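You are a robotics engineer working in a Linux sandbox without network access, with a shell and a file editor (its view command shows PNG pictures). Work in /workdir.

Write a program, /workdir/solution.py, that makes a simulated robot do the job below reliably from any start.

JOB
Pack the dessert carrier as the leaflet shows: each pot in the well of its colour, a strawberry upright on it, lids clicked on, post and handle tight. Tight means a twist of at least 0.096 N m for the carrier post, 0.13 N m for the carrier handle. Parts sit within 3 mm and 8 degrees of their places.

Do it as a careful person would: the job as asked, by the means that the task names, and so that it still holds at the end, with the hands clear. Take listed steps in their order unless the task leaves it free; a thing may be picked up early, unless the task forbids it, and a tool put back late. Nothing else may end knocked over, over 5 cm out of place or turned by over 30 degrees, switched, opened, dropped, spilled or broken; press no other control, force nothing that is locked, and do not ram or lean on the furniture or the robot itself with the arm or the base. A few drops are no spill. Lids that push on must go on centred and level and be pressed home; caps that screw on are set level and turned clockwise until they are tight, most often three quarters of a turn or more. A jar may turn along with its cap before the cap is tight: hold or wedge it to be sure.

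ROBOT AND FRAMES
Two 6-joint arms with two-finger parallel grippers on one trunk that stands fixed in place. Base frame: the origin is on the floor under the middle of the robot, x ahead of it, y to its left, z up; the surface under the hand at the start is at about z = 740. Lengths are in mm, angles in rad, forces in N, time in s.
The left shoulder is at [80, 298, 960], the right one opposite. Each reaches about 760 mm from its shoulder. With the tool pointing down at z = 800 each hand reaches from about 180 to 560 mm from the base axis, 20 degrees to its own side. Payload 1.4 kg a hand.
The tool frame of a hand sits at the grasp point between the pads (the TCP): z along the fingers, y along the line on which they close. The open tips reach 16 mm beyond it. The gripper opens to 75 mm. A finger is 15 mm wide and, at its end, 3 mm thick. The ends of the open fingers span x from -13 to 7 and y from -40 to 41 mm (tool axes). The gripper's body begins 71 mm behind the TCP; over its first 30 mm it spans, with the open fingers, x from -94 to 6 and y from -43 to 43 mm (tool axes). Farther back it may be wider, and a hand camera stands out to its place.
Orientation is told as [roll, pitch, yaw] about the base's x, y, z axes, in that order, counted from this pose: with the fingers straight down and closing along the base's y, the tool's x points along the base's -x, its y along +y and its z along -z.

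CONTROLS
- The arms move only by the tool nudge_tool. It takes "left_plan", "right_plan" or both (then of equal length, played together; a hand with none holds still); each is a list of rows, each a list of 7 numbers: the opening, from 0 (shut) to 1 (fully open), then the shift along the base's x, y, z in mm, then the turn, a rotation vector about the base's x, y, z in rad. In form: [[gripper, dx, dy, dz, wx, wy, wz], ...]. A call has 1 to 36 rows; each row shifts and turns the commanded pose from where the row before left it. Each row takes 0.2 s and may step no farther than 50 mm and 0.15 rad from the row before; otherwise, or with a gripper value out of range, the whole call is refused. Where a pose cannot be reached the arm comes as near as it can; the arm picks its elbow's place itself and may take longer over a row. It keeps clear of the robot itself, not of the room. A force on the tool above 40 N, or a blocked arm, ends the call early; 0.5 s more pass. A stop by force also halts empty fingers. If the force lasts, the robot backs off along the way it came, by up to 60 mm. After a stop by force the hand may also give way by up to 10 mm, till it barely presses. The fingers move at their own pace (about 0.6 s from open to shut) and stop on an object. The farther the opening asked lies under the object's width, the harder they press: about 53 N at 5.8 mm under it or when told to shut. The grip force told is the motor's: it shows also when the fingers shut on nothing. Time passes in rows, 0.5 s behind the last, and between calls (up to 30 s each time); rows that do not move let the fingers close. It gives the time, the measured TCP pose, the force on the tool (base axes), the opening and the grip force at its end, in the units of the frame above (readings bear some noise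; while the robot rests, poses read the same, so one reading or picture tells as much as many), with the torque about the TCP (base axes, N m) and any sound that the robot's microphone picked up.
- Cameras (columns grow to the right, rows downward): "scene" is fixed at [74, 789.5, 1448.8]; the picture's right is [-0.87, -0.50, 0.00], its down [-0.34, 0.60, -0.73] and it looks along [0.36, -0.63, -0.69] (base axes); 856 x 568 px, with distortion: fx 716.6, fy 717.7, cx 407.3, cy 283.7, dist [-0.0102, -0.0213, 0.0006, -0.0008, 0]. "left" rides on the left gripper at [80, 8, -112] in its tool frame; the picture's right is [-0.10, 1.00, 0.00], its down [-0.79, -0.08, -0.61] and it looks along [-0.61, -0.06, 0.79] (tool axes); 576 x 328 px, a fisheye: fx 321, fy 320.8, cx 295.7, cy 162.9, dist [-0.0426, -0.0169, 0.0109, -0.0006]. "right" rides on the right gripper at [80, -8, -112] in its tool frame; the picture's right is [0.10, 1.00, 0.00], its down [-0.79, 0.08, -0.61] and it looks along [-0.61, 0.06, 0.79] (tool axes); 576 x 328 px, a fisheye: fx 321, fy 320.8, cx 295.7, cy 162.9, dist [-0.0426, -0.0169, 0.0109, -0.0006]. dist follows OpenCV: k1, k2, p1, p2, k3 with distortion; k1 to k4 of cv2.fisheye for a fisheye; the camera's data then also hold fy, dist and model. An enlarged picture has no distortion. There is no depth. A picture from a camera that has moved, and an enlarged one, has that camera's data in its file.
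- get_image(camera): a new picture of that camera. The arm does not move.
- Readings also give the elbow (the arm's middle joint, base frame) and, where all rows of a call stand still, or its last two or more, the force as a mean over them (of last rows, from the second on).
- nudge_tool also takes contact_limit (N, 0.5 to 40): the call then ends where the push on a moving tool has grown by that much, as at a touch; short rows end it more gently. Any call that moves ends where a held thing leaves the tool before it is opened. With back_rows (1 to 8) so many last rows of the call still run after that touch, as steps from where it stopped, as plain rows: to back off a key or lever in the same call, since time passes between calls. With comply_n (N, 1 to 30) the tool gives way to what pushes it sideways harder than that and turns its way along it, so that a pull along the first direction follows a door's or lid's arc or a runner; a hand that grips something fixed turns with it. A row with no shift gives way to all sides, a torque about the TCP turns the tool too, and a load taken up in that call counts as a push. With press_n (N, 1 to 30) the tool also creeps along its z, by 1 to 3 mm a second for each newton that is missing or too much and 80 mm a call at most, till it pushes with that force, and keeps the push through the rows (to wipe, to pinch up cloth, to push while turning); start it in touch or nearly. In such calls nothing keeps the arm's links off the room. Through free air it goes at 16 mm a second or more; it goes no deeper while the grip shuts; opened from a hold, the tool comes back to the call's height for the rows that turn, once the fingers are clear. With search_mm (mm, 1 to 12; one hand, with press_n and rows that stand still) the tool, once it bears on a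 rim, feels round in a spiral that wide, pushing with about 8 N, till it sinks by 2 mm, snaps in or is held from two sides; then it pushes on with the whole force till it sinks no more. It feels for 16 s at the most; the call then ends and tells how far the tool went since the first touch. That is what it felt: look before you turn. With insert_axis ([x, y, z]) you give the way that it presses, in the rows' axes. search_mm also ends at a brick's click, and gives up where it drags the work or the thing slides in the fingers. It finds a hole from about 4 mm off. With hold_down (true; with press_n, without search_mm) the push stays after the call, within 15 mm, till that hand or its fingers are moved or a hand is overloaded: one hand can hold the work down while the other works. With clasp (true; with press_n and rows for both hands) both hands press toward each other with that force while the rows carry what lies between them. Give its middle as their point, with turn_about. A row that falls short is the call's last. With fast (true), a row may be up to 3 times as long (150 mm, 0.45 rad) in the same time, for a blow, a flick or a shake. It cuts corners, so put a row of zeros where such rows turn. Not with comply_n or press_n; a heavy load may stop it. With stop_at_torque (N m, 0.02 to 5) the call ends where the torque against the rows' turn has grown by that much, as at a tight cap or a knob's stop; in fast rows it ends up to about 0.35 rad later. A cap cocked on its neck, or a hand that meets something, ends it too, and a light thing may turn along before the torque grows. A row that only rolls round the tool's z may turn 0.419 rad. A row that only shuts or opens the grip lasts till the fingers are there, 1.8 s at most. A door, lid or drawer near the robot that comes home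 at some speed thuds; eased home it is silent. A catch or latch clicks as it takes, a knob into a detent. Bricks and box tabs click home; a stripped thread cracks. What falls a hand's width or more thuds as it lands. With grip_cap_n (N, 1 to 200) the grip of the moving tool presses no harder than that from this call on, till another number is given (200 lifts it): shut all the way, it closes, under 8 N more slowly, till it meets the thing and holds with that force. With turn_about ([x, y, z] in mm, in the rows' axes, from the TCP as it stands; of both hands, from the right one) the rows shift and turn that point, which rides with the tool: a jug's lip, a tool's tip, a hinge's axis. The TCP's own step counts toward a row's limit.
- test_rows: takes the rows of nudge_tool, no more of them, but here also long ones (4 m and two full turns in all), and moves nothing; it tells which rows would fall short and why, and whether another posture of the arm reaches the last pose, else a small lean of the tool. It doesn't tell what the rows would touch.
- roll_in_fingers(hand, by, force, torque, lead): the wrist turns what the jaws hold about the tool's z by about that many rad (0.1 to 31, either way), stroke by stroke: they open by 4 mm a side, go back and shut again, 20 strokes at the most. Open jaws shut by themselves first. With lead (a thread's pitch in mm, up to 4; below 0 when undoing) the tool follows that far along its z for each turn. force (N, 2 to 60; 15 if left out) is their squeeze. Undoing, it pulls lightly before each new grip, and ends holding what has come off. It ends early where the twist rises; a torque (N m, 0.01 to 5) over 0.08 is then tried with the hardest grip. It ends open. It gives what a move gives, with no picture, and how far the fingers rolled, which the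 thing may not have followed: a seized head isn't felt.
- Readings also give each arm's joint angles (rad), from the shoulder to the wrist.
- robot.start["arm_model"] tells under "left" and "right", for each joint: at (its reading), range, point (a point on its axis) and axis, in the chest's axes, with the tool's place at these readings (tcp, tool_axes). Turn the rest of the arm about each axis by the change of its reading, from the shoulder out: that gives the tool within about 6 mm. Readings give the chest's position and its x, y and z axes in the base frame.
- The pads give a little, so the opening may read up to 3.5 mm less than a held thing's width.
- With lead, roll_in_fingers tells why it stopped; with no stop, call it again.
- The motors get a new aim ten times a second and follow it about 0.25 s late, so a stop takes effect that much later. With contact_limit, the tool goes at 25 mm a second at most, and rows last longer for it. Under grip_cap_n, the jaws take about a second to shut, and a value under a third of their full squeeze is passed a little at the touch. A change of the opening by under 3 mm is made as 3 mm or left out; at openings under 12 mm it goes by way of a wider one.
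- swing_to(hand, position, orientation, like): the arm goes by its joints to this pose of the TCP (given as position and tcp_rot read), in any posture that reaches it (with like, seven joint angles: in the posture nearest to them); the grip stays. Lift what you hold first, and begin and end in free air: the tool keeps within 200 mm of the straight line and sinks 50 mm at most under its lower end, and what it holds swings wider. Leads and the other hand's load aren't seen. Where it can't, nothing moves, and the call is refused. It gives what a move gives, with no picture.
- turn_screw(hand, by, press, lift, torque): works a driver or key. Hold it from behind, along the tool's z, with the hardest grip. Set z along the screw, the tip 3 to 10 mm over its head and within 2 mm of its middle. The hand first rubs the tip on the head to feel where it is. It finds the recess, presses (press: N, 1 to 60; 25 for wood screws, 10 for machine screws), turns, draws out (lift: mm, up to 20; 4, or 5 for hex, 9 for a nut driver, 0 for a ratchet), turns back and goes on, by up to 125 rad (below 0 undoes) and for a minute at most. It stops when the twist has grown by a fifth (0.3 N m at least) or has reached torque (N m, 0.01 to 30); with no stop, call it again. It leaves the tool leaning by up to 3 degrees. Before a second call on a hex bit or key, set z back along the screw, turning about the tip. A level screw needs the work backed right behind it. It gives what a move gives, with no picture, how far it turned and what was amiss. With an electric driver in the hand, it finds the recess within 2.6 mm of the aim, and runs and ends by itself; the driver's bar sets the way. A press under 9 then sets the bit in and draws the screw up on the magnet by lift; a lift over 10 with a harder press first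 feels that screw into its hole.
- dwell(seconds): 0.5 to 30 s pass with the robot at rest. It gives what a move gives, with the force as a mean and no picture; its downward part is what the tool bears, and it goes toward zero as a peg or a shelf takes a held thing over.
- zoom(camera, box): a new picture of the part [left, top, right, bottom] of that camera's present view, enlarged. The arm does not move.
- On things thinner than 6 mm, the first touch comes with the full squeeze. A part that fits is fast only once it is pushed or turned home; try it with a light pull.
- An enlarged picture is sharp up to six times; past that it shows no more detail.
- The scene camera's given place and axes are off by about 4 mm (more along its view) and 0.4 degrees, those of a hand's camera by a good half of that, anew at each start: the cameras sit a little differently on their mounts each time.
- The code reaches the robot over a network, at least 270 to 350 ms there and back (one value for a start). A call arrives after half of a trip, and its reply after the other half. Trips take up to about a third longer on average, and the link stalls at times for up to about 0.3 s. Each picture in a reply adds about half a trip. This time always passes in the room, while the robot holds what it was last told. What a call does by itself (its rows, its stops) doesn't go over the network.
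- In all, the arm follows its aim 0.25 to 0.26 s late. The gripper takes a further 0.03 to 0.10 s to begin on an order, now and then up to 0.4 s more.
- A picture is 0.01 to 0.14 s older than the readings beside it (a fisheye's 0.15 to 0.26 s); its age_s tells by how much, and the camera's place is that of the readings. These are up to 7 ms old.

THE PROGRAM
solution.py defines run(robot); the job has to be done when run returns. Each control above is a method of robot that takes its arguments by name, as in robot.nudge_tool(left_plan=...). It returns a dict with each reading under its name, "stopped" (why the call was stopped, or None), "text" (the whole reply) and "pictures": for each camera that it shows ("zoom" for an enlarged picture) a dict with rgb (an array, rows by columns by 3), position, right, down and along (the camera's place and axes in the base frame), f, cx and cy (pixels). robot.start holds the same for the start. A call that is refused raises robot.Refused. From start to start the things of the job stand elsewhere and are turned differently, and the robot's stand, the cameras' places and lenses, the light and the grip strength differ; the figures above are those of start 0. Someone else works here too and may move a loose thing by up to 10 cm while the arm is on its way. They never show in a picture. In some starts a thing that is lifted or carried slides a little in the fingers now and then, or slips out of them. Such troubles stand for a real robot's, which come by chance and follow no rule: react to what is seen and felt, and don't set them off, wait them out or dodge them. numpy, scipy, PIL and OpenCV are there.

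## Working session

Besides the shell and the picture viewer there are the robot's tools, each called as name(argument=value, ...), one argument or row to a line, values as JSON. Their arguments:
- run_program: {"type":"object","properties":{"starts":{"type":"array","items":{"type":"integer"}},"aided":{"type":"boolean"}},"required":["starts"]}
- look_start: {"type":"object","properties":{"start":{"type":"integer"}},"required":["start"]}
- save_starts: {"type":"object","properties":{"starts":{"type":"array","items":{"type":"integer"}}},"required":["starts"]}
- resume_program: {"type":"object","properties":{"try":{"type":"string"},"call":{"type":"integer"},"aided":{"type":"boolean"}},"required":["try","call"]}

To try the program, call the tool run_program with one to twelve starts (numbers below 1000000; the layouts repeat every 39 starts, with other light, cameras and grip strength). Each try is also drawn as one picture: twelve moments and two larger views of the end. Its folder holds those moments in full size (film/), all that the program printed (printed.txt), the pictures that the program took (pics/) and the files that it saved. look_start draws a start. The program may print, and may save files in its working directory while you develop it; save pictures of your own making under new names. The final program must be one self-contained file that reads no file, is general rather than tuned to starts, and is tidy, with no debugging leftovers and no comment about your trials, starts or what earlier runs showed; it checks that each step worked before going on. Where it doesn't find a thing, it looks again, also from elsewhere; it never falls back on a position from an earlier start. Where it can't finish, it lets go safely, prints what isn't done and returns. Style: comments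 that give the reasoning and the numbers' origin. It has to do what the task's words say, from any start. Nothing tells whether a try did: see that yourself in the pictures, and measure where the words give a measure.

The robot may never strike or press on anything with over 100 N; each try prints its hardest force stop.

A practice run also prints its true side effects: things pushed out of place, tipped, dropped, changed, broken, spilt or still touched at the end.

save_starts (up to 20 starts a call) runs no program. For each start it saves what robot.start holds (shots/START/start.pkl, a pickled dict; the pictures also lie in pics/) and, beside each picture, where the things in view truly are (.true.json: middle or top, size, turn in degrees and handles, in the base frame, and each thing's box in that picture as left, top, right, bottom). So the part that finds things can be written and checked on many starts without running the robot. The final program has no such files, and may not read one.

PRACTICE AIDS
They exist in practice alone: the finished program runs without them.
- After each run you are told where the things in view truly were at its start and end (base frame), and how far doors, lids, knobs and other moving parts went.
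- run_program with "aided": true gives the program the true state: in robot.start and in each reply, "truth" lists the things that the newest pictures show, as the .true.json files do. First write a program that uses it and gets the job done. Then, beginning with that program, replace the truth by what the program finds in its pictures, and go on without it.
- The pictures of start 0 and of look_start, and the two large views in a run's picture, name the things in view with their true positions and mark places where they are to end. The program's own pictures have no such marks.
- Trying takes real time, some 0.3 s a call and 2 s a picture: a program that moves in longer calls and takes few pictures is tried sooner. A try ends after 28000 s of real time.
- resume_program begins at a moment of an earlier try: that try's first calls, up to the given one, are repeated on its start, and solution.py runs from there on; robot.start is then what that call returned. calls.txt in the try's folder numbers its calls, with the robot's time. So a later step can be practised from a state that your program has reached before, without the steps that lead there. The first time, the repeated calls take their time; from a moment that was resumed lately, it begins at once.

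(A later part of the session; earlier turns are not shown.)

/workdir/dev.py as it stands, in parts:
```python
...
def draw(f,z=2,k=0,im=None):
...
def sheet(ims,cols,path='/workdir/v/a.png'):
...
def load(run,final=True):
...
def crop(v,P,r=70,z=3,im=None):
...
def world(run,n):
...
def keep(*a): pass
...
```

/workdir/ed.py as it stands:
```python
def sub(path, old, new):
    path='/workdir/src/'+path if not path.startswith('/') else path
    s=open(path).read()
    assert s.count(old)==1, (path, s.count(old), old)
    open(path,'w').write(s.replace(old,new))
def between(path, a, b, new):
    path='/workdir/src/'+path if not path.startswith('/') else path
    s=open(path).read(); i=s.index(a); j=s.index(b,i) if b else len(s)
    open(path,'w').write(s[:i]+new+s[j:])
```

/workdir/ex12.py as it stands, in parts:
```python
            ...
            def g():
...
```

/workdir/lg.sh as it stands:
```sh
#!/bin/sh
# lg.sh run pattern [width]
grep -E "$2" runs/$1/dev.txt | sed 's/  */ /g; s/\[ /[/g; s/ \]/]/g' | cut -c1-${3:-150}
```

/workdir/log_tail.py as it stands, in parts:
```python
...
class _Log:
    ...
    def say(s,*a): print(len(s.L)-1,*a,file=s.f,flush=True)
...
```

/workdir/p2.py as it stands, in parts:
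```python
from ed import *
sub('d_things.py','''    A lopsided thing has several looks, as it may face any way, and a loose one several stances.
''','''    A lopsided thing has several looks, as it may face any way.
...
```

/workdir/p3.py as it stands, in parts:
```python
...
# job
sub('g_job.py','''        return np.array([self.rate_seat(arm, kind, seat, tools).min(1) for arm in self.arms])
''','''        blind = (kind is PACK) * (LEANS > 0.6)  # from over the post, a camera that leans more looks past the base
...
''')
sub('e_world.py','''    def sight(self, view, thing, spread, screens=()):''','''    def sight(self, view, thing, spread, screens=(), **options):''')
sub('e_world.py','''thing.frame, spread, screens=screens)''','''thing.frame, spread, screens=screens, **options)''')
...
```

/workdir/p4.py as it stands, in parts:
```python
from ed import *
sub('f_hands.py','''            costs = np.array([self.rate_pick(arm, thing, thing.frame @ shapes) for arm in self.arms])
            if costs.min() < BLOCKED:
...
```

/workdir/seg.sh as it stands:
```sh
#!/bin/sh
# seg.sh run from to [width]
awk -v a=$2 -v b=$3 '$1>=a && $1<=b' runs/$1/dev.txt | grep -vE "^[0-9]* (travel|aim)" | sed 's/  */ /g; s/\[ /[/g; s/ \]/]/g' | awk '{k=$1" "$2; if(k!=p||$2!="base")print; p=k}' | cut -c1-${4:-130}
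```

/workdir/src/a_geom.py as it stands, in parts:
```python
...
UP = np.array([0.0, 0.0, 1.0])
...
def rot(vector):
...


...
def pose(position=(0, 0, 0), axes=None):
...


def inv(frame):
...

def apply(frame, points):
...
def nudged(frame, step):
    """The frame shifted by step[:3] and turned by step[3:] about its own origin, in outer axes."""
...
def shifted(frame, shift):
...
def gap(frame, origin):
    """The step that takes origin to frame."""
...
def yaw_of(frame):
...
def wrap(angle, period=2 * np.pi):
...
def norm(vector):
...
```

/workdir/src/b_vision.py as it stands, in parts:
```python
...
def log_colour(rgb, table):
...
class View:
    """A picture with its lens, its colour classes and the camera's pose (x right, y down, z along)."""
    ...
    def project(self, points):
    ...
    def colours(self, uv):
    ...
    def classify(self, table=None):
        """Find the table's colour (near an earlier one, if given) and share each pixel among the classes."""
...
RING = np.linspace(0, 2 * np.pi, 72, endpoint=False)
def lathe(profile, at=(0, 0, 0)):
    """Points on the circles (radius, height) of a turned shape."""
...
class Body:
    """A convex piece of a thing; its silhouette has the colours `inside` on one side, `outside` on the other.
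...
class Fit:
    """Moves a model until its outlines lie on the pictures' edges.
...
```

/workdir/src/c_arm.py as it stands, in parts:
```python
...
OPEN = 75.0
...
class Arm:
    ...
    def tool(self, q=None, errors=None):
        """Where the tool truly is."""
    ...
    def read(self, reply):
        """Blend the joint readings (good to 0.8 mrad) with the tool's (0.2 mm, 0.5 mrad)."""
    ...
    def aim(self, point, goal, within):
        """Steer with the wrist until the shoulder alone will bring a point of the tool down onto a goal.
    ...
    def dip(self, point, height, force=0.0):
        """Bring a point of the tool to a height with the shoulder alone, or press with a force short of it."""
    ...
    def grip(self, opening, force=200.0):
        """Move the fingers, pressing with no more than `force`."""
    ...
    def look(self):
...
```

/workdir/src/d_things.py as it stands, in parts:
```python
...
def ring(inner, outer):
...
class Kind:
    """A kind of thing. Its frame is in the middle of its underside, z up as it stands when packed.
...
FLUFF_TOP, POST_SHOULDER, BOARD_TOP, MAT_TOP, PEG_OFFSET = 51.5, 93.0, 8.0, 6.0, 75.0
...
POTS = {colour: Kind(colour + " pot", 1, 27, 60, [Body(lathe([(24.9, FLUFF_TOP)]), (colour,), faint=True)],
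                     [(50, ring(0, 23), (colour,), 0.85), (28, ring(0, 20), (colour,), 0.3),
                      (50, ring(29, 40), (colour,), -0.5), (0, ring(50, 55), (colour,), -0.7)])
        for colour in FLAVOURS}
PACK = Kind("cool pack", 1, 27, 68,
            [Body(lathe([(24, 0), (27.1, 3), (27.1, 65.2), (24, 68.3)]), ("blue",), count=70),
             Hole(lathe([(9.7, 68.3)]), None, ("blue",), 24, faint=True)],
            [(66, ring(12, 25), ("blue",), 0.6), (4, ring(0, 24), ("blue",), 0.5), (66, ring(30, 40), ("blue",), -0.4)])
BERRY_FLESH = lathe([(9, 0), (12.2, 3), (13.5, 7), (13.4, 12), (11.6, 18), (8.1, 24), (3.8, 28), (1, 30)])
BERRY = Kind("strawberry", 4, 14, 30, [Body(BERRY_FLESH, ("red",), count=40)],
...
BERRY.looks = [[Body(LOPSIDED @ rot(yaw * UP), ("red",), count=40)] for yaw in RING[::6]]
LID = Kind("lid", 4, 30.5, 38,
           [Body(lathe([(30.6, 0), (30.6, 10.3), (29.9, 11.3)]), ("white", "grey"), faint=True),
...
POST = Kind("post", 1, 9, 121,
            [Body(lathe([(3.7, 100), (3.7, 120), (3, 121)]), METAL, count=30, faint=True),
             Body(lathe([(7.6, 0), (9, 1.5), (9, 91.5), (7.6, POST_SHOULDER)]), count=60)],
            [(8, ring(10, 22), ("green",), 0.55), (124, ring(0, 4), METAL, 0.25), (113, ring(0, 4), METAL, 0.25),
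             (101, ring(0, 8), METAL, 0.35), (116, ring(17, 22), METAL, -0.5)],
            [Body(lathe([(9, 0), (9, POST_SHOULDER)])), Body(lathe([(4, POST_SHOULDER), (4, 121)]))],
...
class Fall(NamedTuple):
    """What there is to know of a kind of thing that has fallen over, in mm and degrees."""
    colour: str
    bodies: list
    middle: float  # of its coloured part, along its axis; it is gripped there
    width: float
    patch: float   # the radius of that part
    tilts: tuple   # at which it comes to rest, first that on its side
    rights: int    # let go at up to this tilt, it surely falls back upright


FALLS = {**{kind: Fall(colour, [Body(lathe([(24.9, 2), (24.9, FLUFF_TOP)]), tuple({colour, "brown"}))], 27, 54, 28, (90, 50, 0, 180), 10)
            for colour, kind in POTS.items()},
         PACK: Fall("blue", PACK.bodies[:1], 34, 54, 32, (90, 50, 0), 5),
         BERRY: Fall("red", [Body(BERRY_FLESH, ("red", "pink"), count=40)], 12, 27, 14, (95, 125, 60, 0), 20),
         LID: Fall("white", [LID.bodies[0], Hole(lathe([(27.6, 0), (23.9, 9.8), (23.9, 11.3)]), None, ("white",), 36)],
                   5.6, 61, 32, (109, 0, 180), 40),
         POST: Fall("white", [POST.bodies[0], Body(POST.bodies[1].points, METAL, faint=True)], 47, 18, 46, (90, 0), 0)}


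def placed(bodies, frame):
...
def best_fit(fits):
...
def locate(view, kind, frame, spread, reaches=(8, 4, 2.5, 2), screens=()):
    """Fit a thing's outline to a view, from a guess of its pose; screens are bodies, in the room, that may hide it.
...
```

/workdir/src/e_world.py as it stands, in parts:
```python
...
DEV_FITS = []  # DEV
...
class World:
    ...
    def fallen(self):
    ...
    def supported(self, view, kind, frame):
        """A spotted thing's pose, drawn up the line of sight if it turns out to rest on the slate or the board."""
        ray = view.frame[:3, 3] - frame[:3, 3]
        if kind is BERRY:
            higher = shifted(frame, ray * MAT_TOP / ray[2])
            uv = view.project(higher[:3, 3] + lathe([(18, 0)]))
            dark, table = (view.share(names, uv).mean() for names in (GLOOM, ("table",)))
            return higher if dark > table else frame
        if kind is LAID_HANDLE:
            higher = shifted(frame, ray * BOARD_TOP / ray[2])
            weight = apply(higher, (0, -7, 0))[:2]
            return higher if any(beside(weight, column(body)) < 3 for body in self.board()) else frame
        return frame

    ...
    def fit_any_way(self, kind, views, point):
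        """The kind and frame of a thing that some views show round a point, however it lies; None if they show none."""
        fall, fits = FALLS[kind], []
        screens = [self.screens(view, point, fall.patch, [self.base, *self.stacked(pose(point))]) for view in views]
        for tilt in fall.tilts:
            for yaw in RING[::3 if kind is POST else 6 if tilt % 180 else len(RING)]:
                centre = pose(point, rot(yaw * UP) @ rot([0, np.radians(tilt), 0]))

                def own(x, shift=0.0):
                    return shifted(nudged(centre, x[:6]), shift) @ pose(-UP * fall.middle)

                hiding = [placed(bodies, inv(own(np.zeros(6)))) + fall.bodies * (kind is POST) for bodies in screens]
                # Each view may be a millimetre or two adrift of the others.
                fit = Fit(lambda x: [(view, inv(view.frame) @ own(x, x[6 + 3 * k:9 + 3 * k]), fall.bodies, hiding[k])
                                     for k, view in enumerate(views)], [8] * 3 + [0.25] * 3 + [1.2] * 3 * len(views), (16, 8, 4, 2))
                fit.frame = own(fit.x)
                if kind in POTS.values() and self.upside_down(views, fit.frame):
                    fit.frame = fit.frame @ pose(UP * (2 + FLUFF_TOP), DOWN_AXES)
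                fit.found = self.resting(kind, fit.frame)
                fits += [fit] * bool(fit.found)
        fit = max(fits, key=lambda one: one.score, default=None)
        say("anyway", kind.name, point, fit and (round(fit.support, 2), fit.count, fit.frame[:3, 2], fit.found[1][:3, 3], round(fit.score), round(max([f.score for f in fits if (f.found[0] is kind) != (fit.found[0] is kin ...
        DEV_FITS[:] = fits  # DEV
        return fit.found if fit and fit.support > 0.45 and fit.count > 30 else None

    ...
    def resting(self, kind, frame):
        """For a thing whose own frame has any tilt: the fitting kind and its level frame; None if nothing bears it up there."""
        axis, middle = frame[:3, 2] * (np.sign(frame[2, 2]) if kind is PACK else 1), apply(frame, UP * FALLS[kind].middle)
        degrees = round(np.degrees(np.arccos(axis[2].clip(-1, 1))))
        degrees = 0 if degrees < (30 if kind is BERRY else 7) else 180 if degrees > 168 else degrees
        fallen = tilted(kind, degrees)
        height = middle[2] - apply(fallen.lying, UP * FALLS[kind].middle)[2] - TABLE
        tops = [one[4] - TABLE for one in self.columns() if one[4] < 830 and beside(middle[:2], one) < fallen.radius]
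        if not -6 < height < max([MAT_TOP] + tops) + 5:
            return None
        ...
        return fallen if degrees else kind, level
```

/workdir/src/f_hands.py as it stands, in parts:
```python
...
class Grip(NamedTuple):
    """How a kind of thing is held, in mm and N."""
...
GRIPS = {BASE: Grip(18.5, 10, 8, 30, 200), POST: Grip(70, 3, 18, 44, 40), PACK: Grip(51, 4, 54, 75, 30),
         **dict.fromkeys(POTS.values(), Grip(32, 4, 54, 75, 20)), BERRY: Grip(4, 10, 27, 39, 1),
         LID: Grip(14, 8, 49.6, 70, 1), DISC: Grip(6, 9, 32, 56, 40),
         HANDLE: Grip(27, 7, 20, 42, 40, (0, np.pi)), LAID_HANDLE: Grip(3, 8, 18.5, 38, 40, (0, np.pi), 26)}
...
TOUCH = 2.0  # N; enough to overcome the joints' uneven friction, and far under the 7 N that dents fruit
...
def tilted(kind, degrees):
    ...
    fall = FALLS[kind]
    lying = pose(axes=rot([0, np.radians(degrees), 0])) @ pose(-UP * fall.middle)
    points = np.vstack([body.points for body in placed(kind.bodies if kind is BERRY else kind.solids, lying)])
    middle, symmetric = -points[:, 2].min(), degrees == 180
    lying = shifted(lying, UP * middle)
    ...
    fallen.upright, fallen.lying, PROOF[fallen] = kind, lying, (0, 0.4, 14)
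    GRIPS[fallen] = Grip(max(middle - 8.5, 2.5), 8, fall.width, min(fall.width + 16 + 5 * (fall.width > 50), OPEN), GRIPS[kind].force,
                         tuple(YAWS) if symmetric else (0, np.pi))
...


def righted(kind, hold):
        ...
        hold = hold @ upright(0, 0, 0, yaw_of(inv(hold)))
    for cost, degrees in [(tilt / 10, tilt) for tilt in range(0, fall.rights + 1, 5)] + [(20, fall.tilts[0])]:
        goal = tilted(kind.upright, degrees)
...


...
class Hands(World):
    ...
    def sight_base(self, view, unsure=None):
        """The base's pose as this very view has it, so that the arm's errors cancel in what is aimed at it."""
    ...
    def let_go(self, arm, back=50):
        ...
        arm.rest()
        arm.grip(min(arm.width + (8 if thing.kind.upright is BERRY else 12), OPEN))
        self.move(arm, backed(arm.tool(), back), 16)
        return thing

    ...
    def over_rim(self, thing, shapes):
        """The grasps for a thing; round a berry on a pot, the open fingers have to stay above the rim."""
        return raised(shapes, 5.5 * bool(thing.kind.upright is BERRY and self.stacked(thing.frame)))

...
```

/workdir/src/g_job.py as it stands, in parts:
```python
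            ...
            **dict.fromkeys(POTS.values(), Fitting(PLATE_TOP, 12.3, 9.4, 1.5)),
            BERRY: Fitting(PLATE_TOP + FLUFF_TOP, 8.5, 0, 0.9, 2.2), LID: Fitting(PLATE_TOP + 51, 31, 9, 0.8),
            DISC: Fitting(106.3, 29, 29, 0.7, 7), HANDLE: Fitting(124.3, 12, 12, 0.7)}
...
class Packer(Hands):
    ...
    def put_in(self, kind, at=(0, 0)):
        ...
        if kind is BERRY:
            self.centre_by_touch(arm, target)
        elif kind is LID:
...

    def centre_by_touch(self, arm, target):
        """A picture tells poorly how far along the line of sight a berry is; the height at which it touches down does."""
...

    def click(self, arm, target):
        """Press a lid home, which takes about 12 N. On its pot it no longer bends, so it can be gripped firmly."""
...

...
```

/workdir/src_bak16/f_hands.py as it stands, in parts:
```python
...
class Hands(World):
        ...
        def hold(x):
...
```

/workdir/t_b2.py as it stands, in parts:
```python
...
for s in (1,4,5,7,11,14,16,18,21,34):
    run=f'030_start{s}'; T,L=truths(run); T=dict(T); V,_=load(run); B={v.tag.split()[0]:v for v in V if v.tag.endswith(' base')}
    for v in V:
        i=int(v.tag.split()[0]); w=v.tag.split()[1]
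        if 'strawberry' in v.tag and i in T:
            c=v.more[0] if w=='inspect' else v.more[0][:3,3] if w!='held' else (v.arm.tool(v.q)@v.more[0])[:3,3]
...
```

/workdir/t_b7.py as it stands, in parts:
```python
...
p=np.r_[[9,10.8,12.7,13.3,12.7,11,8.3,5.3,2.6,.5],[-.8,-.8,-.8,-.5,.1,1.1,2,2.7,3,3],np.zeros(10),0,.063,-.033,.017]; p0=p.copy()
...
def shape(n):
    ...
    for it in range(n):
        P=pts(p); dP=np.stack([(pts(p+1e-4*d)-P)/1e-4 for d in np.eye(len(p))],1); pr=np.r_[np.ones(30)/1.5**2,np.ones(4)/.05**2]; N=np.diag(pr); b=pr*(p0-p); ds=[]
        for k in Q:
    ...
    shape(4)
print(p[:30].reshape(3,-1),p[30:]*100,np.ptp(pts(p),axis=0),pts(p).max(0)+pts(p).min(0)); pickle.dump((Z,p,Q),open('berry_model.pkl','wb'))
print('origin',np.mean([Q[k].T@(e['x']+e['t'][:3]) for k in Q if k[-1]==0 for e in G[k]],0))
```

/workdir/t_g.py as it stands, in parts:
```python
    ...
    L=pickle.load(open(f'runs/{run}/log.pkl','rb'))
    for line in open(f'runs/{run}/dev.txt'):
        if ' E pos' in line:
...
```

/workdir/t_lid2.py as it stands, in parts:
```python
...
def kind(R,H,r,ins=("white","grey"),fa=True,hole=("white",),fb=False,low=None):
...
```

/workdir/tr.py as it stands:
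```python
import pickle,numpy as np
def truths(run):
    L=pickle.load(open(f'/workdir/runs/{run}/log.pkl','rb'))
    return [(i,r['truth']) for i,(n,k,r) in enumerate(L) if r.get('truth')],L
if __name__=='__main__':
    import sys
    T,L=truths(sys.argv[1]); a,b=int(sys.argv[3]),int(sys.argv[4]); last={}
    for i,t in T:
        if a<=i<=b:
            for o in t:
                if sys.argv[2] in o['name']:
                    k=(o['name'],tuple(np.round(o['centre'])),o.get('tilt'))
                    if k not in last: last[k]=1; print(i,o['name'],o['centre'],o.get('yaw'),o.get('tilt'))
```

```bash
cd /workdir; sed -i 's/^Z=np.array(.*TH=RING/Z=np.array([0,1.5,4,8,13,18,22.5,26,28.5,30]); TH=RING/; s/^p=np.r_\[\[9,10.8.*np.zeros(10),/p=np.r_[[7.6,9.6,11.6,13.2,13.2,11.8,9.6,7.2,4.6,1.5],np.array([-.7,-.85,-.8,-.6,0,.8,1.85,2.85,3.6,3.9])+.66,np.zeros(10),/; s/pr=np.r_\[np.ones(30)\/1.5\*\*2,np.ones(4)\/.05\*\*2\]/pr=np.r_[1e4,np.ones(9),np.ones(10),np.ones(10)*30,np.ones(4)\/.05**2]/' t_b7.py; python3 t_b7.py | tail -6
cat > t_b8.py <<'E'
from tr import *
import re,sys
for s in (4,5,7,11,16,18,21,34):
    run=f'030_start{s}'; T,L=truths(run); T=dict(T); lines=open(f'runs/{run}/dev.txt').read().split('\n'); dip=None; prev=None
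    def off(i):
        B=[o for o in T.get(i,[]) if 'small' in o['name'] and o['centre'][2]>815]; P=[o for o in T.get(i,[]) if 'pot' in o['name'] and o['centre'][2]>780]
        return [(np.array(b['centre'])-p['centre'],b,p) for b in B for p in P if np.linalg.norm(np.array(b['centre'][:2])-p['centre'][:2])<12]
    for l in lines:
        w=l.split()
        if len(w)>1 and w[1]=='dip': dip=int(w[0]); dl=l
        if len(w)>2 and w[1:3]==['grip','strawberry']: sq=w[3:5]
        if len(w)>2 and w[1]=='CHECK' and w[2]=='strawberry':
            a=off(dip); b=off(int(w[0])); pre=off(dip-2)
            a=[x for x in a if not any(np.allclose(x[1]['centre'],y[1]['centre']) for y in pre)]
            if a:
                c=min(b,key=lambda x:np.linalg.norm(np.array(x[1]['centre'])-a[0][1]['centre']),default=None)
                f=lambda s:np.array(s[s.rindex('[' ,0,s.index(']',s.index(']')+1 if 'dip' in s else 0))+1:].split(']')[0].split(),float)[:3].round(1)
                print(s,w[0],'dip',f(dl),'true',a[0][0]-[0,0,37],'t',a[0][1]['tilt'],'after',c and c[0][:2],'check',f(l)[:2],sq)
E
python3 t_b8.py | sed 's/  */ /g; s/\[ /[/g; s/ \]/]/g'
```

```text
80 0.124 0.393
80 0.12 0.368
[[ 7.6   8.92 11.04 13.09 13.31 12.1  10.26  8.14  5.84  2.62]
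 [-0.97 -0.69 -0.64 -0.5   0.03  0.82  1.81  2.73  3.61  4.37]
 [-0.02  0.03 -0.01 -0.02  0.01 -0.05 -0.05 -0.08 -0.01  0.  ]] [-0.07  6.72 -3.43  1.91] [27.19 26.99 30.  ] [-0.87 -0.13  0.  ]
origin [ 0.19  0.3  -0.69]
4 373 dip [1.1 0.2 -1.1] true [0. 0. 0.] t 0 after [-1. 0.] check [0.2 -0.9] ['27.6', '3.5']
4 463 dip [-0.6 0.1 -2.9] true [-2. 1. 1.] t 1 after [-2. 1.] check [-1.6 0.3] ['26.4', '3.1']
4 488 dip [-1.2 0.2 -1.7] true [-1. 2. 0.] t 0 after [-1. 2.] check [-1.2 1.5] ['26.4', '5.5']
4 518 dip [-1.5 -0.7 -1.8] true [-2. -4. 0.] t 0 after [-2. -4.] check [-2. -2.2] ['23.5', '5.2']
4 574 dip [-1.9 -0.5 -0.8] true [-2. -2. 0.] t 1 after [-2. -2.] check [-3.1 -1.5] ['26.6', '4.9']
4 627 dip [-0.2 0.3 -0.5] true [0. 0. 0.] t 0 after [0. 0.] check [-1. 0.8] ['23.5', '5.5']
5 328 dip [-0.5 0. -0.7] true [-1. 1. 0.] t 0 after [-1. 2.] check [-0.8 0.1] ['26.6', '3.3']
5 347 dip [-0.8 -0.1 -1.7] true [-1. 1. 0.] t 0 after [0. 1.] check [-0.1 1.2] ['27.0', '3.6']
5 628 dip [-0. 0.2 -1.4] true [-1. 3. 0.] t 1 after [-1. 4.] check [1.2 1.9] ['24.7', '4.5']
5 681 dip [-0.6 0.9 -1.5] true [-2. 3. 0.] t 0 after [-2. 3.] check [-0.6 2.2] ['23.6', '5.2']
5 740 dip [-0.3 0.1 -1.1] true [0. -1. 0.] t 0 after [0. -1.] check [-0. -1.3] ['23.9', '2.5']
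5 763 dip [-0.6 0.8 -1.5] true [0. 1. 0.] t 0 after [1. 2.] check [1.5 0.9] ['26.2', '4.1']
7 356 dip [-0.3 0.8 -1.] true [-1. 2. 0.] t 0 after [-1. 3.] check [0.9 2.1] ['26.7', '3.4']
7 416 dip [-0.7 -0. -1.1] true [-3. -2. 0.] t 0 after [-3. -2.] check [-1.1 -0.6] ['27.7', '3.7']
7 439 dip [-0.2 0.2 -1.3] true [-1. -1. 0.] t 1 after [-1. -1.] check [-0.8 0.2] ['27.1', '2.4']
7 526 dip [-1.1 0.1 -0.7] true [-1. 1. 0.] t 0 after [-1. 1.] check [0.2 0.5] ['26.7', '5.0']
7 559 dip [0.5 -0.4 -0.7] true [-1. 0. 0.] t 0 after [0. -1.] check [2.5 -0.2] ['27.4', '3.6']
7 622 dip [2.1 -1.1 -1.4] true [1. -2. 0.] t 0 after [2. -2.] check [3.7 -1.8] ['25.7', '4.7']
7 679 dip [-1. 1.1 -1.5] true [-2. 1. 0.] t 0 after [-2. 1.] check [-0.9 0.6] ['24.4', '4.1']
11 426 dip [0.1 -0.1 -1.2] true [-1. 2. 0.] t 0 after [-1. 2.] check [-0. 0.9] ['27.6', '4.7']
11 479 dip [0.6 -0.1 -1.9] true [0. 0. 0.] t 0 after [0. 0.] check [0.4 -1.1] ['24.8', '4.7']
11 511 dip [-0.1 -0.5 -0.8] true [1. 0. 0.] t 0 after [1. 0.] check [2.6 -1.] ['24.2', '5.0']
11 565 dip [0.3 0.2 -1.7] true [-2. 0. 0.] t 0 after [-2. 0.] check [-0.8 -0.3] ['26.4', '4.6']
11 599 dip [-1.4 0.6 -1.6] true [-3. 2. 0.] t 0 after [-4. 3.] check [-2.4 1.9] ['25.6', '5.7']
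11 652 dip [-0.3 0.7 -1.7] true [-2. 1. 0.] t 0 after [-2. 1.] check [-1.5 0.9] ['27.2', '2.6']
16 402 dip [0.7 -0.2 -1.2] true [0. -1. 0.] t 0 after [1. -2.] check [0.3 -1.4] ['27.8', '3.8']
16 422 dip [0.3 -0.2 -0.5] true [1. 0. 0.] t 0 after [1. 0.] check [1.8 -0.8] ['23.2', '5.6']
16 443 dip [0.3 -0.3 -1.6] true [-1. 1. 0.] t 0 after [-1. 1.] check [-0.1 -0.2] ['27.8', '3.7']
16 503 dip [-0.3 0.5 -0.7] true [-2. 0. 0.] t 0 after [-2. 2.] check [-0.3 2.1] ['25.8', '5.5']
18 403 dip [0.2 0. 0.1] true [0. 1. 0.] t 0 after [1. 1.] check [0.9 0.5] ['23.0', '5.4']
18 430 dip [0. 0.2 -0.6] true [0. 0. 0.] t 1 after [0. 0.] check [-0.7 0.5] ['26.2', '2.7']
18 461 dip [-0.7 0.6 -1.9] true [0. 3. 0.] t 1 after [0. 3.] check [-0.2 3.1] ['23.0', '5.4']
18 524 dip [-0.8 0.3 -0.4] true [-1. 2. 0.] t 0 after [-1. 2.] check [-1.4 0.6] ['25.9', '2.4']
18 587 dip [0.1 -0.7 0.1] true [1. -1. 0.] t 0 after [1. -1.] check [1.3 -0.7] ['25.6', '5.5']
21 401 dip [-0.1 -0.5 0.] true [0. -1. 0.] t 0 after [0. -1.] check [0.1 -0.9] ['26.6', '2.9']
21 433 dip [-0.1 0.1 -0.5] true [-1. -1. 0.] t 0 after [-1. -1.] check [-0.5 -0.5] ['28.1', '3.2']
21 457 dip [0.3 -0.4 0.] true [0. -1. 0.] t 0 after [0. -1.] check [0.5 -0.6] ['26.6', '5.2']
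34 740 dip [-0.2 -0.5 -1.7] true [-1. 2. 0.] t 0 after [-1. 2.] check [-0.6 1.4] ['26.4', '3.2']
34 820 dip [0.5 -0.6 -0.] true [0. 0. 0.] t 0 after [0. 0.] check [0. -0.3] ['26.4', '2.1']
34 874 dip [0.3 0.8 0.3] true [0. 1. 0.] t 0 after [0. 1.] check [0.6 1.8] ['27.7', '3.3']
34 902 dip [1.1 -0.3 -0.3] true [-1. 1. 0.] t 0 after [1. -1.] check [2.9 -1.6] ['26.8', '4.5']
34 958 dip [-0.2 -0.6 -1.6] true [0. -4. 0.] t 0 after [0. -4.] check [-0.1 -2.1] ['24.9', '4.3']
```

```bash
cd /workdir; python3 - <<'E'
import pickle
D=pickle.load(open('berries.pkl','rb'))
pickle.dump([d for d in D if d['w'] in('check','held') and d['base'] and d['o']['tilt']<5],open('berries_c.pkl','wb'))
E
cat > t_b9.py <<'E'
exec(open('dev.py').read())
D=pickle.load(open('berries_c.pkl','rb')); Z,p,Q=pickle.load(open('berry_model.pkl','rb')); TH=RING
r,cx,cy=p[:30].reshape(3,-1); s=1+p[31]*np.sin(2*TH)+p[32]*np.cos(3*TH)+p[33]*np.sin(3*TH)
P=np.stack([cx[:,None]+.4+r[:,None]*s*np.cos(TH),r[:,None]*s*np.sin(TH),Z[:,None]+0*TH],-1).reshape(-1,3)
def mk(d):
    v=View(d['pic'],d['frame']); v.hidden=np.unpackbits(d['hidden']).reshape(328,576); v.classify(d['tab']); return v
out=[]; ims=[]
for d in D:
    if d['w']!='check': continue
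    o=d['o']; v=mk(d); base,parts=d['base']; pots=[(n,s) for n,s in parts if 'pot' in n]; n,s=min(pots,key=lambda p:norm((base@p[1])[:2,3]-d['est'][:2,3]))
    tp=[t for t in d['truth'] if 'pot' in t['name'] and norm(np.array(t['centre'][:2])-o['centre'][:2])<10]
    if not tp: continue
    true=np.array(o['centre'][:2])-tp[0]['centre'][:2]; g=base@pose(s[:3,3]+UP*FLUFF_TOP); g0=g; g=pose(g[:3,3],g[:3,:3]@rot((np.radians(o['yaw'])-yaw_of(g))*UP))
    f=Fit(lambda x:[(v,inv(v.frame)@nudged(g,x),[Body(P,('red',),count=60)],[])],[4,4,.3,.005,.005,.1],(12,8,4,2.5,2)); fr=nudged(g,f.x)
    pot=locate(v,POTS[n.split()[0]],base@s,(1.5,0.3,0.005,0),screens=[Body(apply(fr,P))]+placed(PACK.solids,base@pose(UP*16)))
    ray=g[:3,3]-v.frame[:3,3]; a=ray[:2]/norm(ray[:2]); M=np.array([a,[-a[1],a[0]]])
    out.append(np.r_[M@(f.x[:2]-true),M@(f.x[:2]-gap(pot.frame,base@s)[:2]-true),M@((d['est']-g0)[:2,3]-true),f.support,pot.support,np.degrees(np.arctan2(-ray[2],norm(ray[:2]))),np.degrees(f.x[5])])
    im=draw(f,4); im=draw(pot,4,im=im); c=crop(v,fr[:3,3]+UP*8,56,4,im).copy(); cv2.putText(c,f"{d['s']}:{d['i']} {out[-1][:4].round(1)}",(3,14),0,.55,(0,0,0),1); ims.append((-norm(out[-1][:2]),len(ims),c))
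out=np.array(out); print(len(out),'\nmean',out.mean(0),'\nstd',out.std(0),'\nmax',abs(out-out.mean(0)).max(0)); sheet([c for *_,c in sorted(ims)[:8]],4)
E
python3 t_b9.py
```

```text
48 
mean [-0.65 -0.17 -0.52 -0.27  0.85  0.06  0.83  0.75 59.8   0.1 ] 
std [0.74 0.68 0.71 0.63 0.79 0.68 0.19 0.14 8.75 1.03] 
max [ 2.46  1.63  2.16  1.63  1.73  1.83  0.83  0.66 25.76  2.62]
```

View /workdir/v/a.png

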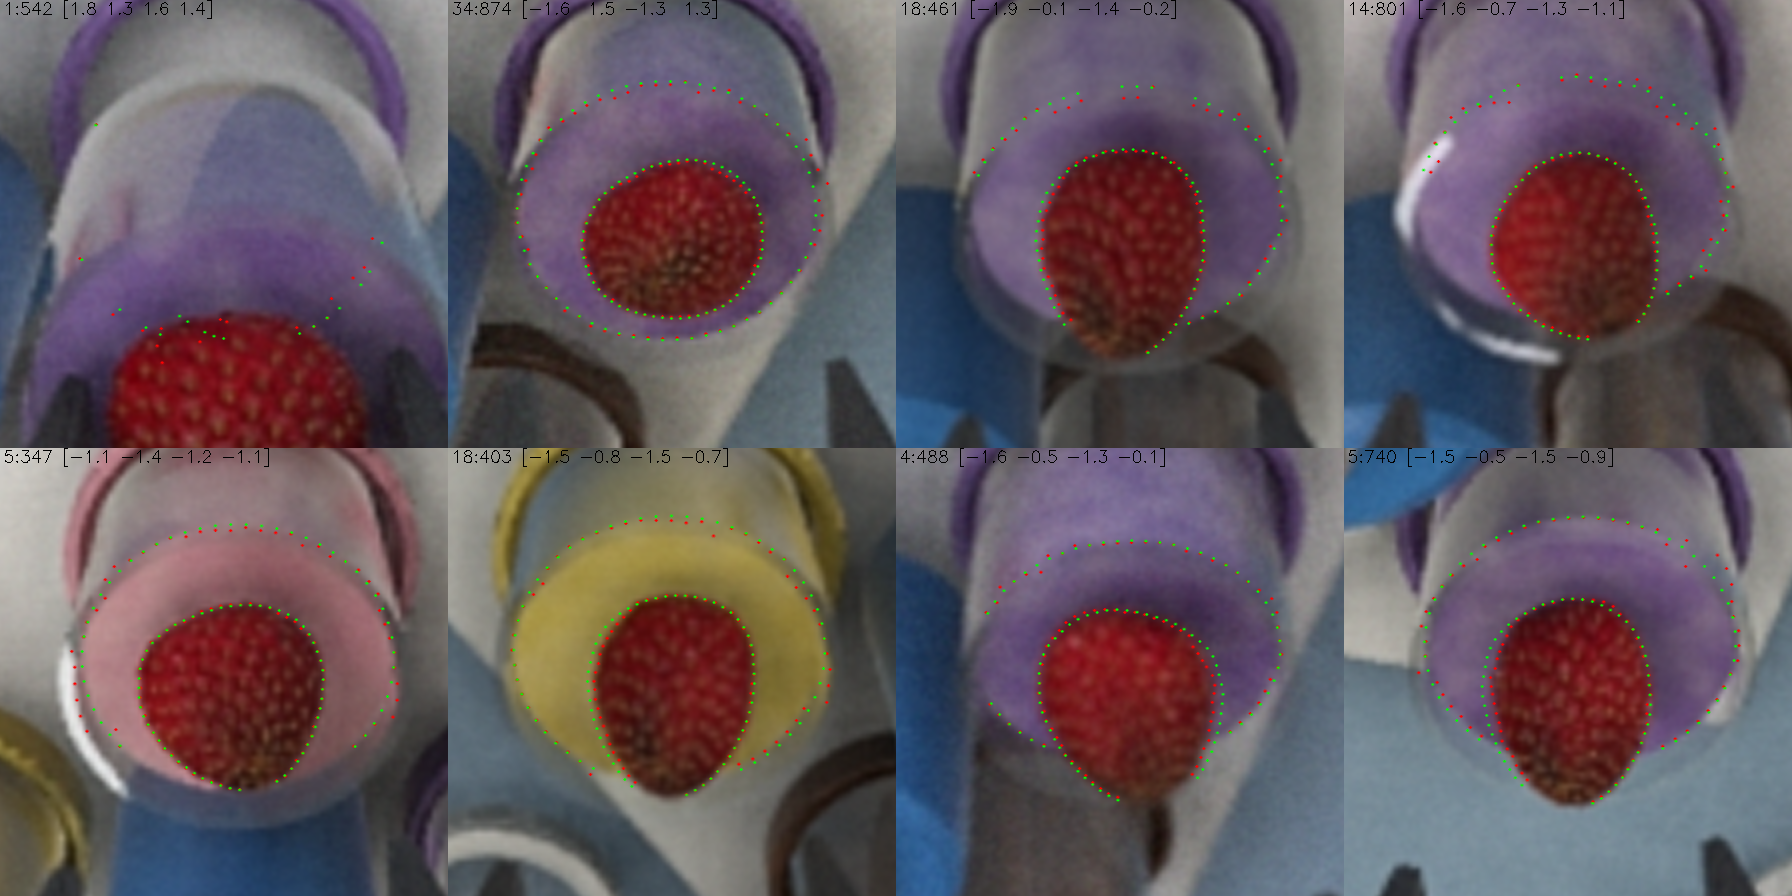

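```bash
cd /workdir; cat > t_b10.py <<'E'
exec(open('dev.py').read())
D=pickle.load(open('berries_c.pkl','rb')); TH=RING
S=np.array([(0,8.3,-.5),(3.3,11.0,-.3),(7.3,13.1,-.1),(12.3,13.3,.4),(17.3,12.1,1.2),(21.8,10.3,2.2),(25.3,8.1,3.1),(27.8,5.8,4.0),(29.5,2.4,4.8)])
s=1+.067*np.sin(2*TH)-.034*np.cos(3*TH)+.019*np.sin(3*TH)
P=np.vstack([lathe([(r,z)])*np.c_[s,s,1+0*s]+[x,0,0] for z,r,x in S]); print(P.max(0),P.min(0))
from scipy.spatial import ConvexHull
H=ConvexHull(P); tet=P[H.simplices]-P.mean(0); vol=abs(np.linalg.det(tet)); com=P.mean(0)+(tet.sum(1)/4*vol[:,None]).sum(0)/vol.sum(); print('com',com)
for a in range(0,360,45):
    t=np.radians(np.arange(0,181,10)); d=np.c_[np.sin(t)*np.cos(np.radians(a)),np.sin(t)*np.sin(np.radians(a)),-np.cos(t)]; print(a,((P-com)@d.T).max(0)[:15].round(1))
def mk(d):
    v=View(d['pic'],d['frame']); v.hidden=np.unpackbits(d['hidden']).reshape(328,576); v.classify(d['tab']); return v
out={'check':[],'held':[]}; tips=[]
for d in D:
    o=d['o']; v=mk(d); base,parts=d['base']; pots=[(n,s) for n,s in parts if 'pot' in n]; n,s=min(pots,key=lambda p:norm((base@p[1])[:2,3]-o['centre'][:2]))
    tp=sorted([t for t in d['truth'] if 'pot' in t['name']],key=lambda t:norm(np.array(t['centre'][:2])-o['centre'][:2]))[0]
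    true=np.array(o['centre'])-tp['centre']-[0,0,37]
    if (d['s'],d['i'])==(1,542) or norm(true[:2])>60: continue
    g=base@pose(s[:3,3]+UP*FLUFF_TOP); g=shifted(g,true+(0 if d['w']=='check' else [1,1,0])); off=-np.array([1,1])*(d['w']=='held')
    def fit(yaw,sp):
        gg=pose(g[:3,3],g[:3,:3]@rot((yaw-yaw_of(g))*UP)); f=Fit(lambda x:[(v,inv(v.frame)@nudged(gg,x),[Body(P,('red',),count=60)],[])],[3,3,.3,.01,.01,sp],(12,6,3,2)); f.frame=nudged(gg,f.x); return f
    f=fit(np.radians(o['yaw']),.1); u=best_fit(fit(y,.25) for y in RING[::6])
    ray=g[:3,3]-v.frame[:3,3]; a=ray[:2]/norm(ray[:2]); M=np.array([a,[-a[1],a[0]]])
    out[d['w']].append(np.r_[M@(f.x[:2]-off),M@(u.x[:2]-off),M@(u.x-f.x)[:2],rot(-np.radians(o['yaw'])*UP)[:2,:2]@(f.x[:2]-off),f.support,f.count,abs(np.degrees(wrap(yaw_of(u.frame)-np.radians(o['yaw']))))>30])
    if d['w']=='check': tips.append(log_colour(v.colours(v.project(apply(f.frame,P[-72::9]))),v.table).T)
for k,o in out.items(): o=np.array(o); print(k,len(o),'\nmean',o.mean(0),'\nstd',o.std(0),'\nmax',abs(o-o.mean(0)).max(0))
print(np.percentile(np.vstack(tips),[10,25,50,75,90],axis=0).T)
E
python3 t_b10.py
```

```text
[13.54 13.41 29.5 ] [-13.67 -13.55   0.  ]
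com [ 0.8   0.03 12.88]
0 [12.9 13.9 14.5 14.6 14.3 13.6 13.2 13.2 12.8 12.7 12.9 13.9 15.2 16.4 17.2]
45 [12.9 14.1 14.9 15.3 15.2 14.9 14.8 14.9 14.6 14.4 14.2 14.7 15.3 16.2 17. ]
90 [12.9 14.1 15.  15.3 15.2 14.7 14.4 14.3 14.  13.4 13.1 13.  13.4 14.2 15.2]
135 [12.9 14.2 15.1 15.5 15.4 14.9 14.3 14.  13.6 12.8 12.4 11.8 11.9 12.5 13.4]
180 [12.9 14.4 15.5 16.1 16.2 15.9 15.6 15.5 15.2 14.5 13.9 13.1 12.7 12.8 13.4]
225 [12.9 14.3 15.3 15.9 16.  15.5 15.3 15.2 14.9 14.1 13.7 13.  12.8 13.1 13.8]
270 [12.9 14.2 15.  15.4 15.3 14.8 14.5 14.5 14.1 13.6 13.3 13.1 13.6 14.3 15.2]
315 [12.9 13.9 14.5 14.6 14.4 13.6 13.2 13.  12.6 12.4 12.4 13.2 14.3 15.6 16.4]
check 47 
mean [-0.32 -0.2  -0.26 -0.17  0.06  0.03 -0.31 -0.19  0.86 51.79  0.15] 
std [0.61 0.65 0.6  0.67 0.14 0.24 0.64 0.64 0.14 8.41 0.36] 
max [ 1.22  1.66  1.23  1.56  0.64  1.22  1.45  1.68  0.43 25.79  0.85]
held 47 
mean [-0.38  0.04 -0.26 -0.09  0.13 -0.14 -0.02 -0.2   0.8  30.26  0.13] 
std [0.71 0.6  0.78 0.78 0.24 0.45 0.66 0.73 0.12 4.72 0.33] 
max [ 2.14  1.53  2.27  2.09  1.    1.49  1.73  2.32  0.23 10.26  0.87]
[[ 0.56  0.64  0.72  0.78  0.85]
 [-0.43 -0.39 -0.35 -0.31 -0.24]
 [-1.18 -1.09 -1.   -0.92 -0.81]]
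```

```bash
cd /workdir; rm -rf src_bak20; cp -r src src_bak20; cat > e1.py <<'E'
from ed import *
between('d_things.py','BERRY_FLESH = lathe','LID = Kind(','''# A strawberry's sections (radius, height, shift): its tip leans to one side, and each section is a rounded triangle.
SECTIONS = np.array([(8.3, 0, -0.7), (11.0, 3.3, -0.5), (13.1, 7.3, -0.3), (13.3, 12.3, 0.2), (12.1, 17.3, 1.0),
                     (10.3, 21.8, 2.0), (8.1, 25.3, 2.9), (5.8, 27.8, 3.8), (2.4, 29.5, 4.6)])
BULGE = 1 + 0.067 * np.sin(2 * RING) - 0.034 * np.cos(3 * RING) + 0.019 * np.sin(3 * RING)
BERRY_FLESH = np.vstack([lathe([(r, 0)]) * BULGE[:, None] + (x, 0, z) for r, z, x in SECTIONS])[::2]
BERRY = Kind("strawberry", 4, 14, 30, [Body(lathe(SECTIONS[:, :2]), ("red",), count=40)],
             [(14, ring(0, 11), ("red",), 1.0), (14, ring(22, 32), ("red", "pink", "white"), -1.0)])
BERRY.looks = [[Body(BERRY_FLESH @ rot(yaw * UP), ("red",), count=40)] for yaw in RING[::4]]
''')
sub('d_things.py','''    tilts: tuple   # at which it comes to rest, first that on its side
''','''    rests: list    # the tilts, and turns about its axis, at which it comes to rest; first one on its side
''')
sub('d_things.py','27, 54, 28, (90, 50, 0, 180), 10)','27, 54, 28,\n                       [(90, 0), (50, 0), (0, 0), (180, 0)], 10)')
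sub('d_things.py','34, 54, 32, (90, 50, 0), 5)','34, 54, 32, [(90, 0), (50, 0), (0, 0)], 5)')
sub('d_things.py','''[Body(BERRY_FLESH, ("red", "pink"), count=40)], 12, 27, 14, (95, 125, 60, 0), 20),''','''[Body(BERRY_FLESH, ("red", "pink", "brown"), count=40)], 12, 27, 14,
                     [(100, 100), (120, -110), (115, -135), (115, 135), (91, 20), (40, 0), (0, 0)], 25),''')
sub('d_things.py','(109, 0, 180), 40)','[(109, 0), (0, 0), (180, 0)], 40)')
sub('d_things.py','47, 18, 46, (90, 0), 0)','47, 18, 46,\n                    [(90, 0), (0, 0)], 0)')
sub('e_world.py','''        for tilt in fall.tilts:
            for yaw in RING[::3 if kind is POST else 6 if tilt % 180 else len(RING)]:
                centre = pose(point, rot(yaw * UP) @ rot([0, np.radians(tilt), 0]))
''','''        for tilt, turn in np.radians(fall.rests):
            for yaw in RING[::3 if kind is POST else 6 if tilt % np.pi or kind is BERRY else len(RING)]:
                centre = pose(point, rot(yaw * UP) @ rot([0, tilt, 0]) @ rot(turn * UP))
''')
sub('e_world.py','degrees < (30 if kind is BERRY else 7)','degrees < (20 if kind is BERRY else 7)')
sub('f_hands.py','[(20, fall.tilts[0])]','[(20, fall.rests[0][0])]')
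sub('f_hands.py','''    points = np.vstack([body.points for body in placed(kind.bodies if kind is BERRY else kind.solids, lying)])
''','''    points = np.vstack([body.points for body in placed(kind.bodies if kind is BERRY else kind.solids, lying)])
''')
sub('f_hands.py','''    GRIPS[fallen] = Grip(''','''    if kind is BERRY:
        fallen.bodies, *fallen.looks = (placed(bodies, lying) for bodies in (kind.bodies, *kind.looks))
    GRIPS[fallen] = Grip(''')
E
python3 e1.py; cat > t_b11.py <<'E'
exec(open('dev.py').read())
from tr import truths
import time
for s in map(int,sys.argv[1:]):
    run=f'030_start{s}'; T,L=truths(run); T=dict(T); V,_=load(run); ck=sorted(int(f.split('_')[-1][:-4]) for f in glob.glob(f'runs/{run}/ck_*.pkl')); G=[]
    for v in V:
        if 'inspect straw' in v.tag:
            i=int(v.tag.split()[0])
            if G and i-int(G[-1][-1].tag.split()[0])<=2 and np.allclose(G[-1][-1].more[0],v.more[0]): G[-1].append(v)
            else: G.append([v])
    n91=0
    for g in G:
        i=int(g[0].tag.split()[0]); O=[o for v in g for o in T.get(int(v.tag.split()[0]),[]) if 'small' in o['name'] and norm(np.array(o['centre'][:2])-v.more[0][:2])<25]
        if not O or len(g)<2 or (O[0]['tilt']==91 and (n91:=n91+1)>3): continue
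        W=world(run,max(c for c in ck if c<=i)); W.sighted=[t for t in W.sighted if t.kind.upright is not BERRY]
        for v in g: v.classify(v.tab); v.arm.held=None
        t=time.time(); r=W.fit_any_way(BERRY,g,np.array(O[0]['centre'])+[2,-2,-5]); f=max(DEV_FITS,key=lambda f:f.score)
        up=max([f.score for f in DEV_FITS if f.found[0] is BERRY],default=-99); ot=max([f.score for f in DEV_FITS if f.found[0] is not BERRY],default=-99)
        print(f"{O[0]['tilt']}>{np.degrees(np.arccos(f.frame[2,2])):.0f}({len(g)},{f.support:.2f},{up-ot:.0f})",end=' ',flush=True)
    print('t',round(time.time()-t,1))
E
(python3 t_b11.py 1 4 5 7 11 > o1.txt &  python3 t_b11.py 14 16 18 21 34 > o2.txt; wait); cat o1.txt o2.txt
```

```text
0>0(3,1.00,17) 40>39(3,0.95,-12) 0>1(3,1.00,23) 0>1(3,1.00,16) 0>1(3,1.00,24) 0>2(3,1.00,12) 0>3(3,1.00,22) 40>44(3,1.00,-26) 0>2(3,1.00,24) 91>96(3,1.00,-23) 91>94(3,1.00,-22) 91>96(3,1.00,-29) 0>5(3,0.98,15) 0>2(3,1.00,22) t 4.2
0>1(3,1.00,18) 0>1(3,1.00,26) 0>1(3,1.00,17) 0>1(3,1.00,25) 0>1(3,1.00,11) 0>0(3,1.00,19) t 4.1
0>1(3,1.00,30) 0>1(3,1.00,15) 40>39(3,1.00,-11) 0>3(3,1.00,23) 0>2(3,1.00,17) 0>1(3,1.00,20) 0>2(3,1.00,18) t 4.2
0>0(3,1.00,24) 0>2(3,1.00,14) 0>1(3,1.00,19) 0>1(3,1.00,21) 91>94(3,0.98,-27) 91>94(3,1.00,-32) 91>94(3,1.00,-32) t 4.2
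0>2(2,0.99,14) 40>39(3,1.00,-12) 0>1(3,1.00,13) 0>5(3,1.00,22) 0>3(3,1.00,23) 0>1(3,1.00,21) 126>125(3,0.88,-27) 106>106(3,0.99,-17) 0>1(3,1.00,14) 0>1(3,1.00,23) 0>1(3,1.00,24) t 4.2Traceback (most recent call last):
  File "/workdir/t_b11.py", line 17, in <module>
    t=time.time(); r=W.fit_any_way(BERRY,g,np.array(O[0]['centre'])+[2,-2,-5]); f=max(DEV_FITS,key=lambda f:f.score)
                     ~~~~~~~~~~~~~^^^^^^^^^^^^^^^^^^^^^^^^^^^^^^^^^^^^^^^^^^^^
  File "<string>", line 1317, in fit_any_way
OverflowError: cannot convert float infinity to integer
```

```bash
cd /workdir; cat > e2.py <<'E'
from ed import *
sub('e_world.py','round(fit.score), round(max([f.score for f in fits if (f.found[0] is kind) != (fit.found[0] is kind)], default=-99))','np.round(fit.score), np.round(max([f.score for f in fits if (f.found[0] is kind) != (fit.found[0] is kind)], default=-99))')
between('g_job.py','    def centre_by_touch','    def click','''    def centre(self, arm, seat):
        """No hole guides a berry. But while it rests on the fluff its height is sure, so a picture tells how far off it is."""
        thing = arm.held
        for _ in range(4):
            view, now = arm.look(), arm.tool() @ thing.hold
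            place = (self.sight_base(view, thing) @ seat)[:3, 3]
            fit = locate(view, BERRY, pose((*now[:2, 3], place[2]), now[:3, :3]), (2.5, 0.3, 0.02, 0), (10, 6, 3, 2))
            say("centre", round(fit.support, 2), fit.count, fit.frame[:3, 3] - place, now[:3, 3] - place)  # DEV
            keep("centre", view, fit.frame, fit.seen)  # DEV
            if fit.support < 0.45 or norm((fit.frame[:3, 3] - place)[:2]) < 1.1:
                return
            thing.hold = inv(arm.tool()) @ fit.frame
            point = thing.hold[:3, 3]
            arm.dip(point, place[2] + 5)
            arm.aim(point, place, 0.6)
            arm.dip(point, place[2] + 0.7, TOUCH)  # the new hold already counts in the arm's give

''')
sub('g_job.py','self.centre_by_touch(arm, target)','self.centre(arm, seat)')
sub('g_job.py','8.5, 0, 0.9, 2.2)','8.5, 0, 0.9, 1.9)')
sub('f_hands.py','BERRY: Grip(4, 10, 27, 39, 1)','BERRY: Grip(6.5, 10, 27, 39, 1)')
sub('f_hands.py','5.5 * bool(thing.kind.upright is BERRY','3.0 * bool(thing.kind.upright is BERRY')
sub('f_hands.py','''        arm.grip(min(arm.width + (8 if thing.kind.upright is BERRY else 12), OPEN))
''','''        arm.grip(33 if thing.kind is BERRY else min(arm.width + 12, OPEN))  # any wider, the fingers would jam in a pot
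''')
E
python3 e2.py; python3 t_b11.py 1 4 5 7 11 2>&1 | tail -5; ./seg.sh 030_start5 975 1002 140; ./lg.sh 030_start5 '^10[0-3][0-9] base' 60 | tail -22 | awk '{printf "%s %s %s; ",$1,$3,$4}'
```

```text
0>0(3,1.00,17) 40>39(3,0.95,-12) 0>1(3,1.00,23) 0>1(3,1.00,16) 0>1(3,1.00,24) 0>100(2,0.00,nan) 0>116(2,0.10,-inf) 119>116(3,0.98,-27) 119>115(3,0.97,-26) 101>106(3,0.97,-32) 0>1(3,1.00,20) t 4.2
0>2(3,1.00,19) 0>4(3,1.00,20) 0>4(3,1.00,13) 0>2(3,1.00,13) 40>29(3,1.00,-4) 0>6(3,0.96,7) t 4.3
0>1(3,1.00,20) 0>1(3,1.00,26) 121>120(2,0.99,-16) 124>123(3,0.99,-30) 124>124(3,0.95,-28) 105>105(3,0.97,-32) 105>107(3,0.98,-34) 105>108(3,0.99,-34) 41>41(3,1.00,-21) 0>2(3,1.00,11) 41>40(3,1.00,-25) 0>2(3,1.00,27) 0>5(3,1.00,15) 0>2(2,1.00,7) t 2.0
0>2(3,1.00,24) 0>1(2,1.00,10) 0>2(2,1.00,11) 0>1(2,1.00,10) 126>124(3,0.98,-22) 0>1(3,1.00,23) 0>2(3,1.00,18) t 4.2
0>1(2,0.94,4) 0>1(3,1.00,24) 0>2(3,1.00,19) 0>2(3,1.00,25) 0>2(3,1.00,26) 0>3(3,1.00,17) t 4.3
975 STOPPED nudge_tool stopped in row 24 (right hand): the torque grew by the amount asked; the commanded pose is now the measured one
976 turn 90 False [4.57 -3.17 0.45 0.03 -0.21 -45.49] [-0.9 -0.6 0.1] [0.31 -0.06 -0.01] 19.4 [0.36, -0.08, -0.06] [0. -2.35 3.25 -2.47 -4.1
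979 plan handle [439.36 57.18 864.3] 2.6 0 0.4 18
982 base 0.89 47 [0.08 -1.57 1.12 -0.03 -0.02 0.03] [0.88 0.68 0.62 0.4 0.43 1.67]
982 hover handle [0.08 -1.57 0. 0. 0. 0.03]
984 near 0.81 35 [2.7 1.56 2.79 -0.01 0.02 0.13]
991 grip handle 19.4 36.6 0.0 [-0.82 -0.34 0.45 -0.37 -0.2 1.23]
993 turn 130 True [-2.67 -4.11 -0.35 -0.82 0.78 -131.78] [-4.22 0.73 2.48] [0.04 -0.25 0.02] 19.4 [0.04, -0.25, 0.02] [-14.61 13.4 33.31 -24
996 plan handle [439.44 55.61 864.3] 3.5 1 0.55 0
999 base 0.48 27 [0.14 1.29 0.73 -0.02 0.01 0.] [1.01 1.87 1.42 0.41 0.41 1.71]
999 TROUBLE the carrier base is not where it was
1029 0.14 25; 1029 0.53 197; 1029 0.15 39; 1029 0.6 208; 1029 0.81 212; 1029 0.1 20; 1029 0.58 179; 1029 0.13 54; 1029 0.0 0; 1029 0.15 33; 1029 0.4 4; 1029 0.17 50; 1029 1.0 14; 1029 0.09 19; 1029 0.66 279; 1029 0.13 38; 1029 0.54 249; 1029 0.44 106; 1029 0.12 26; 1029 0.77 83; 1029 0.14 55; 1031 0.45 25; 
```

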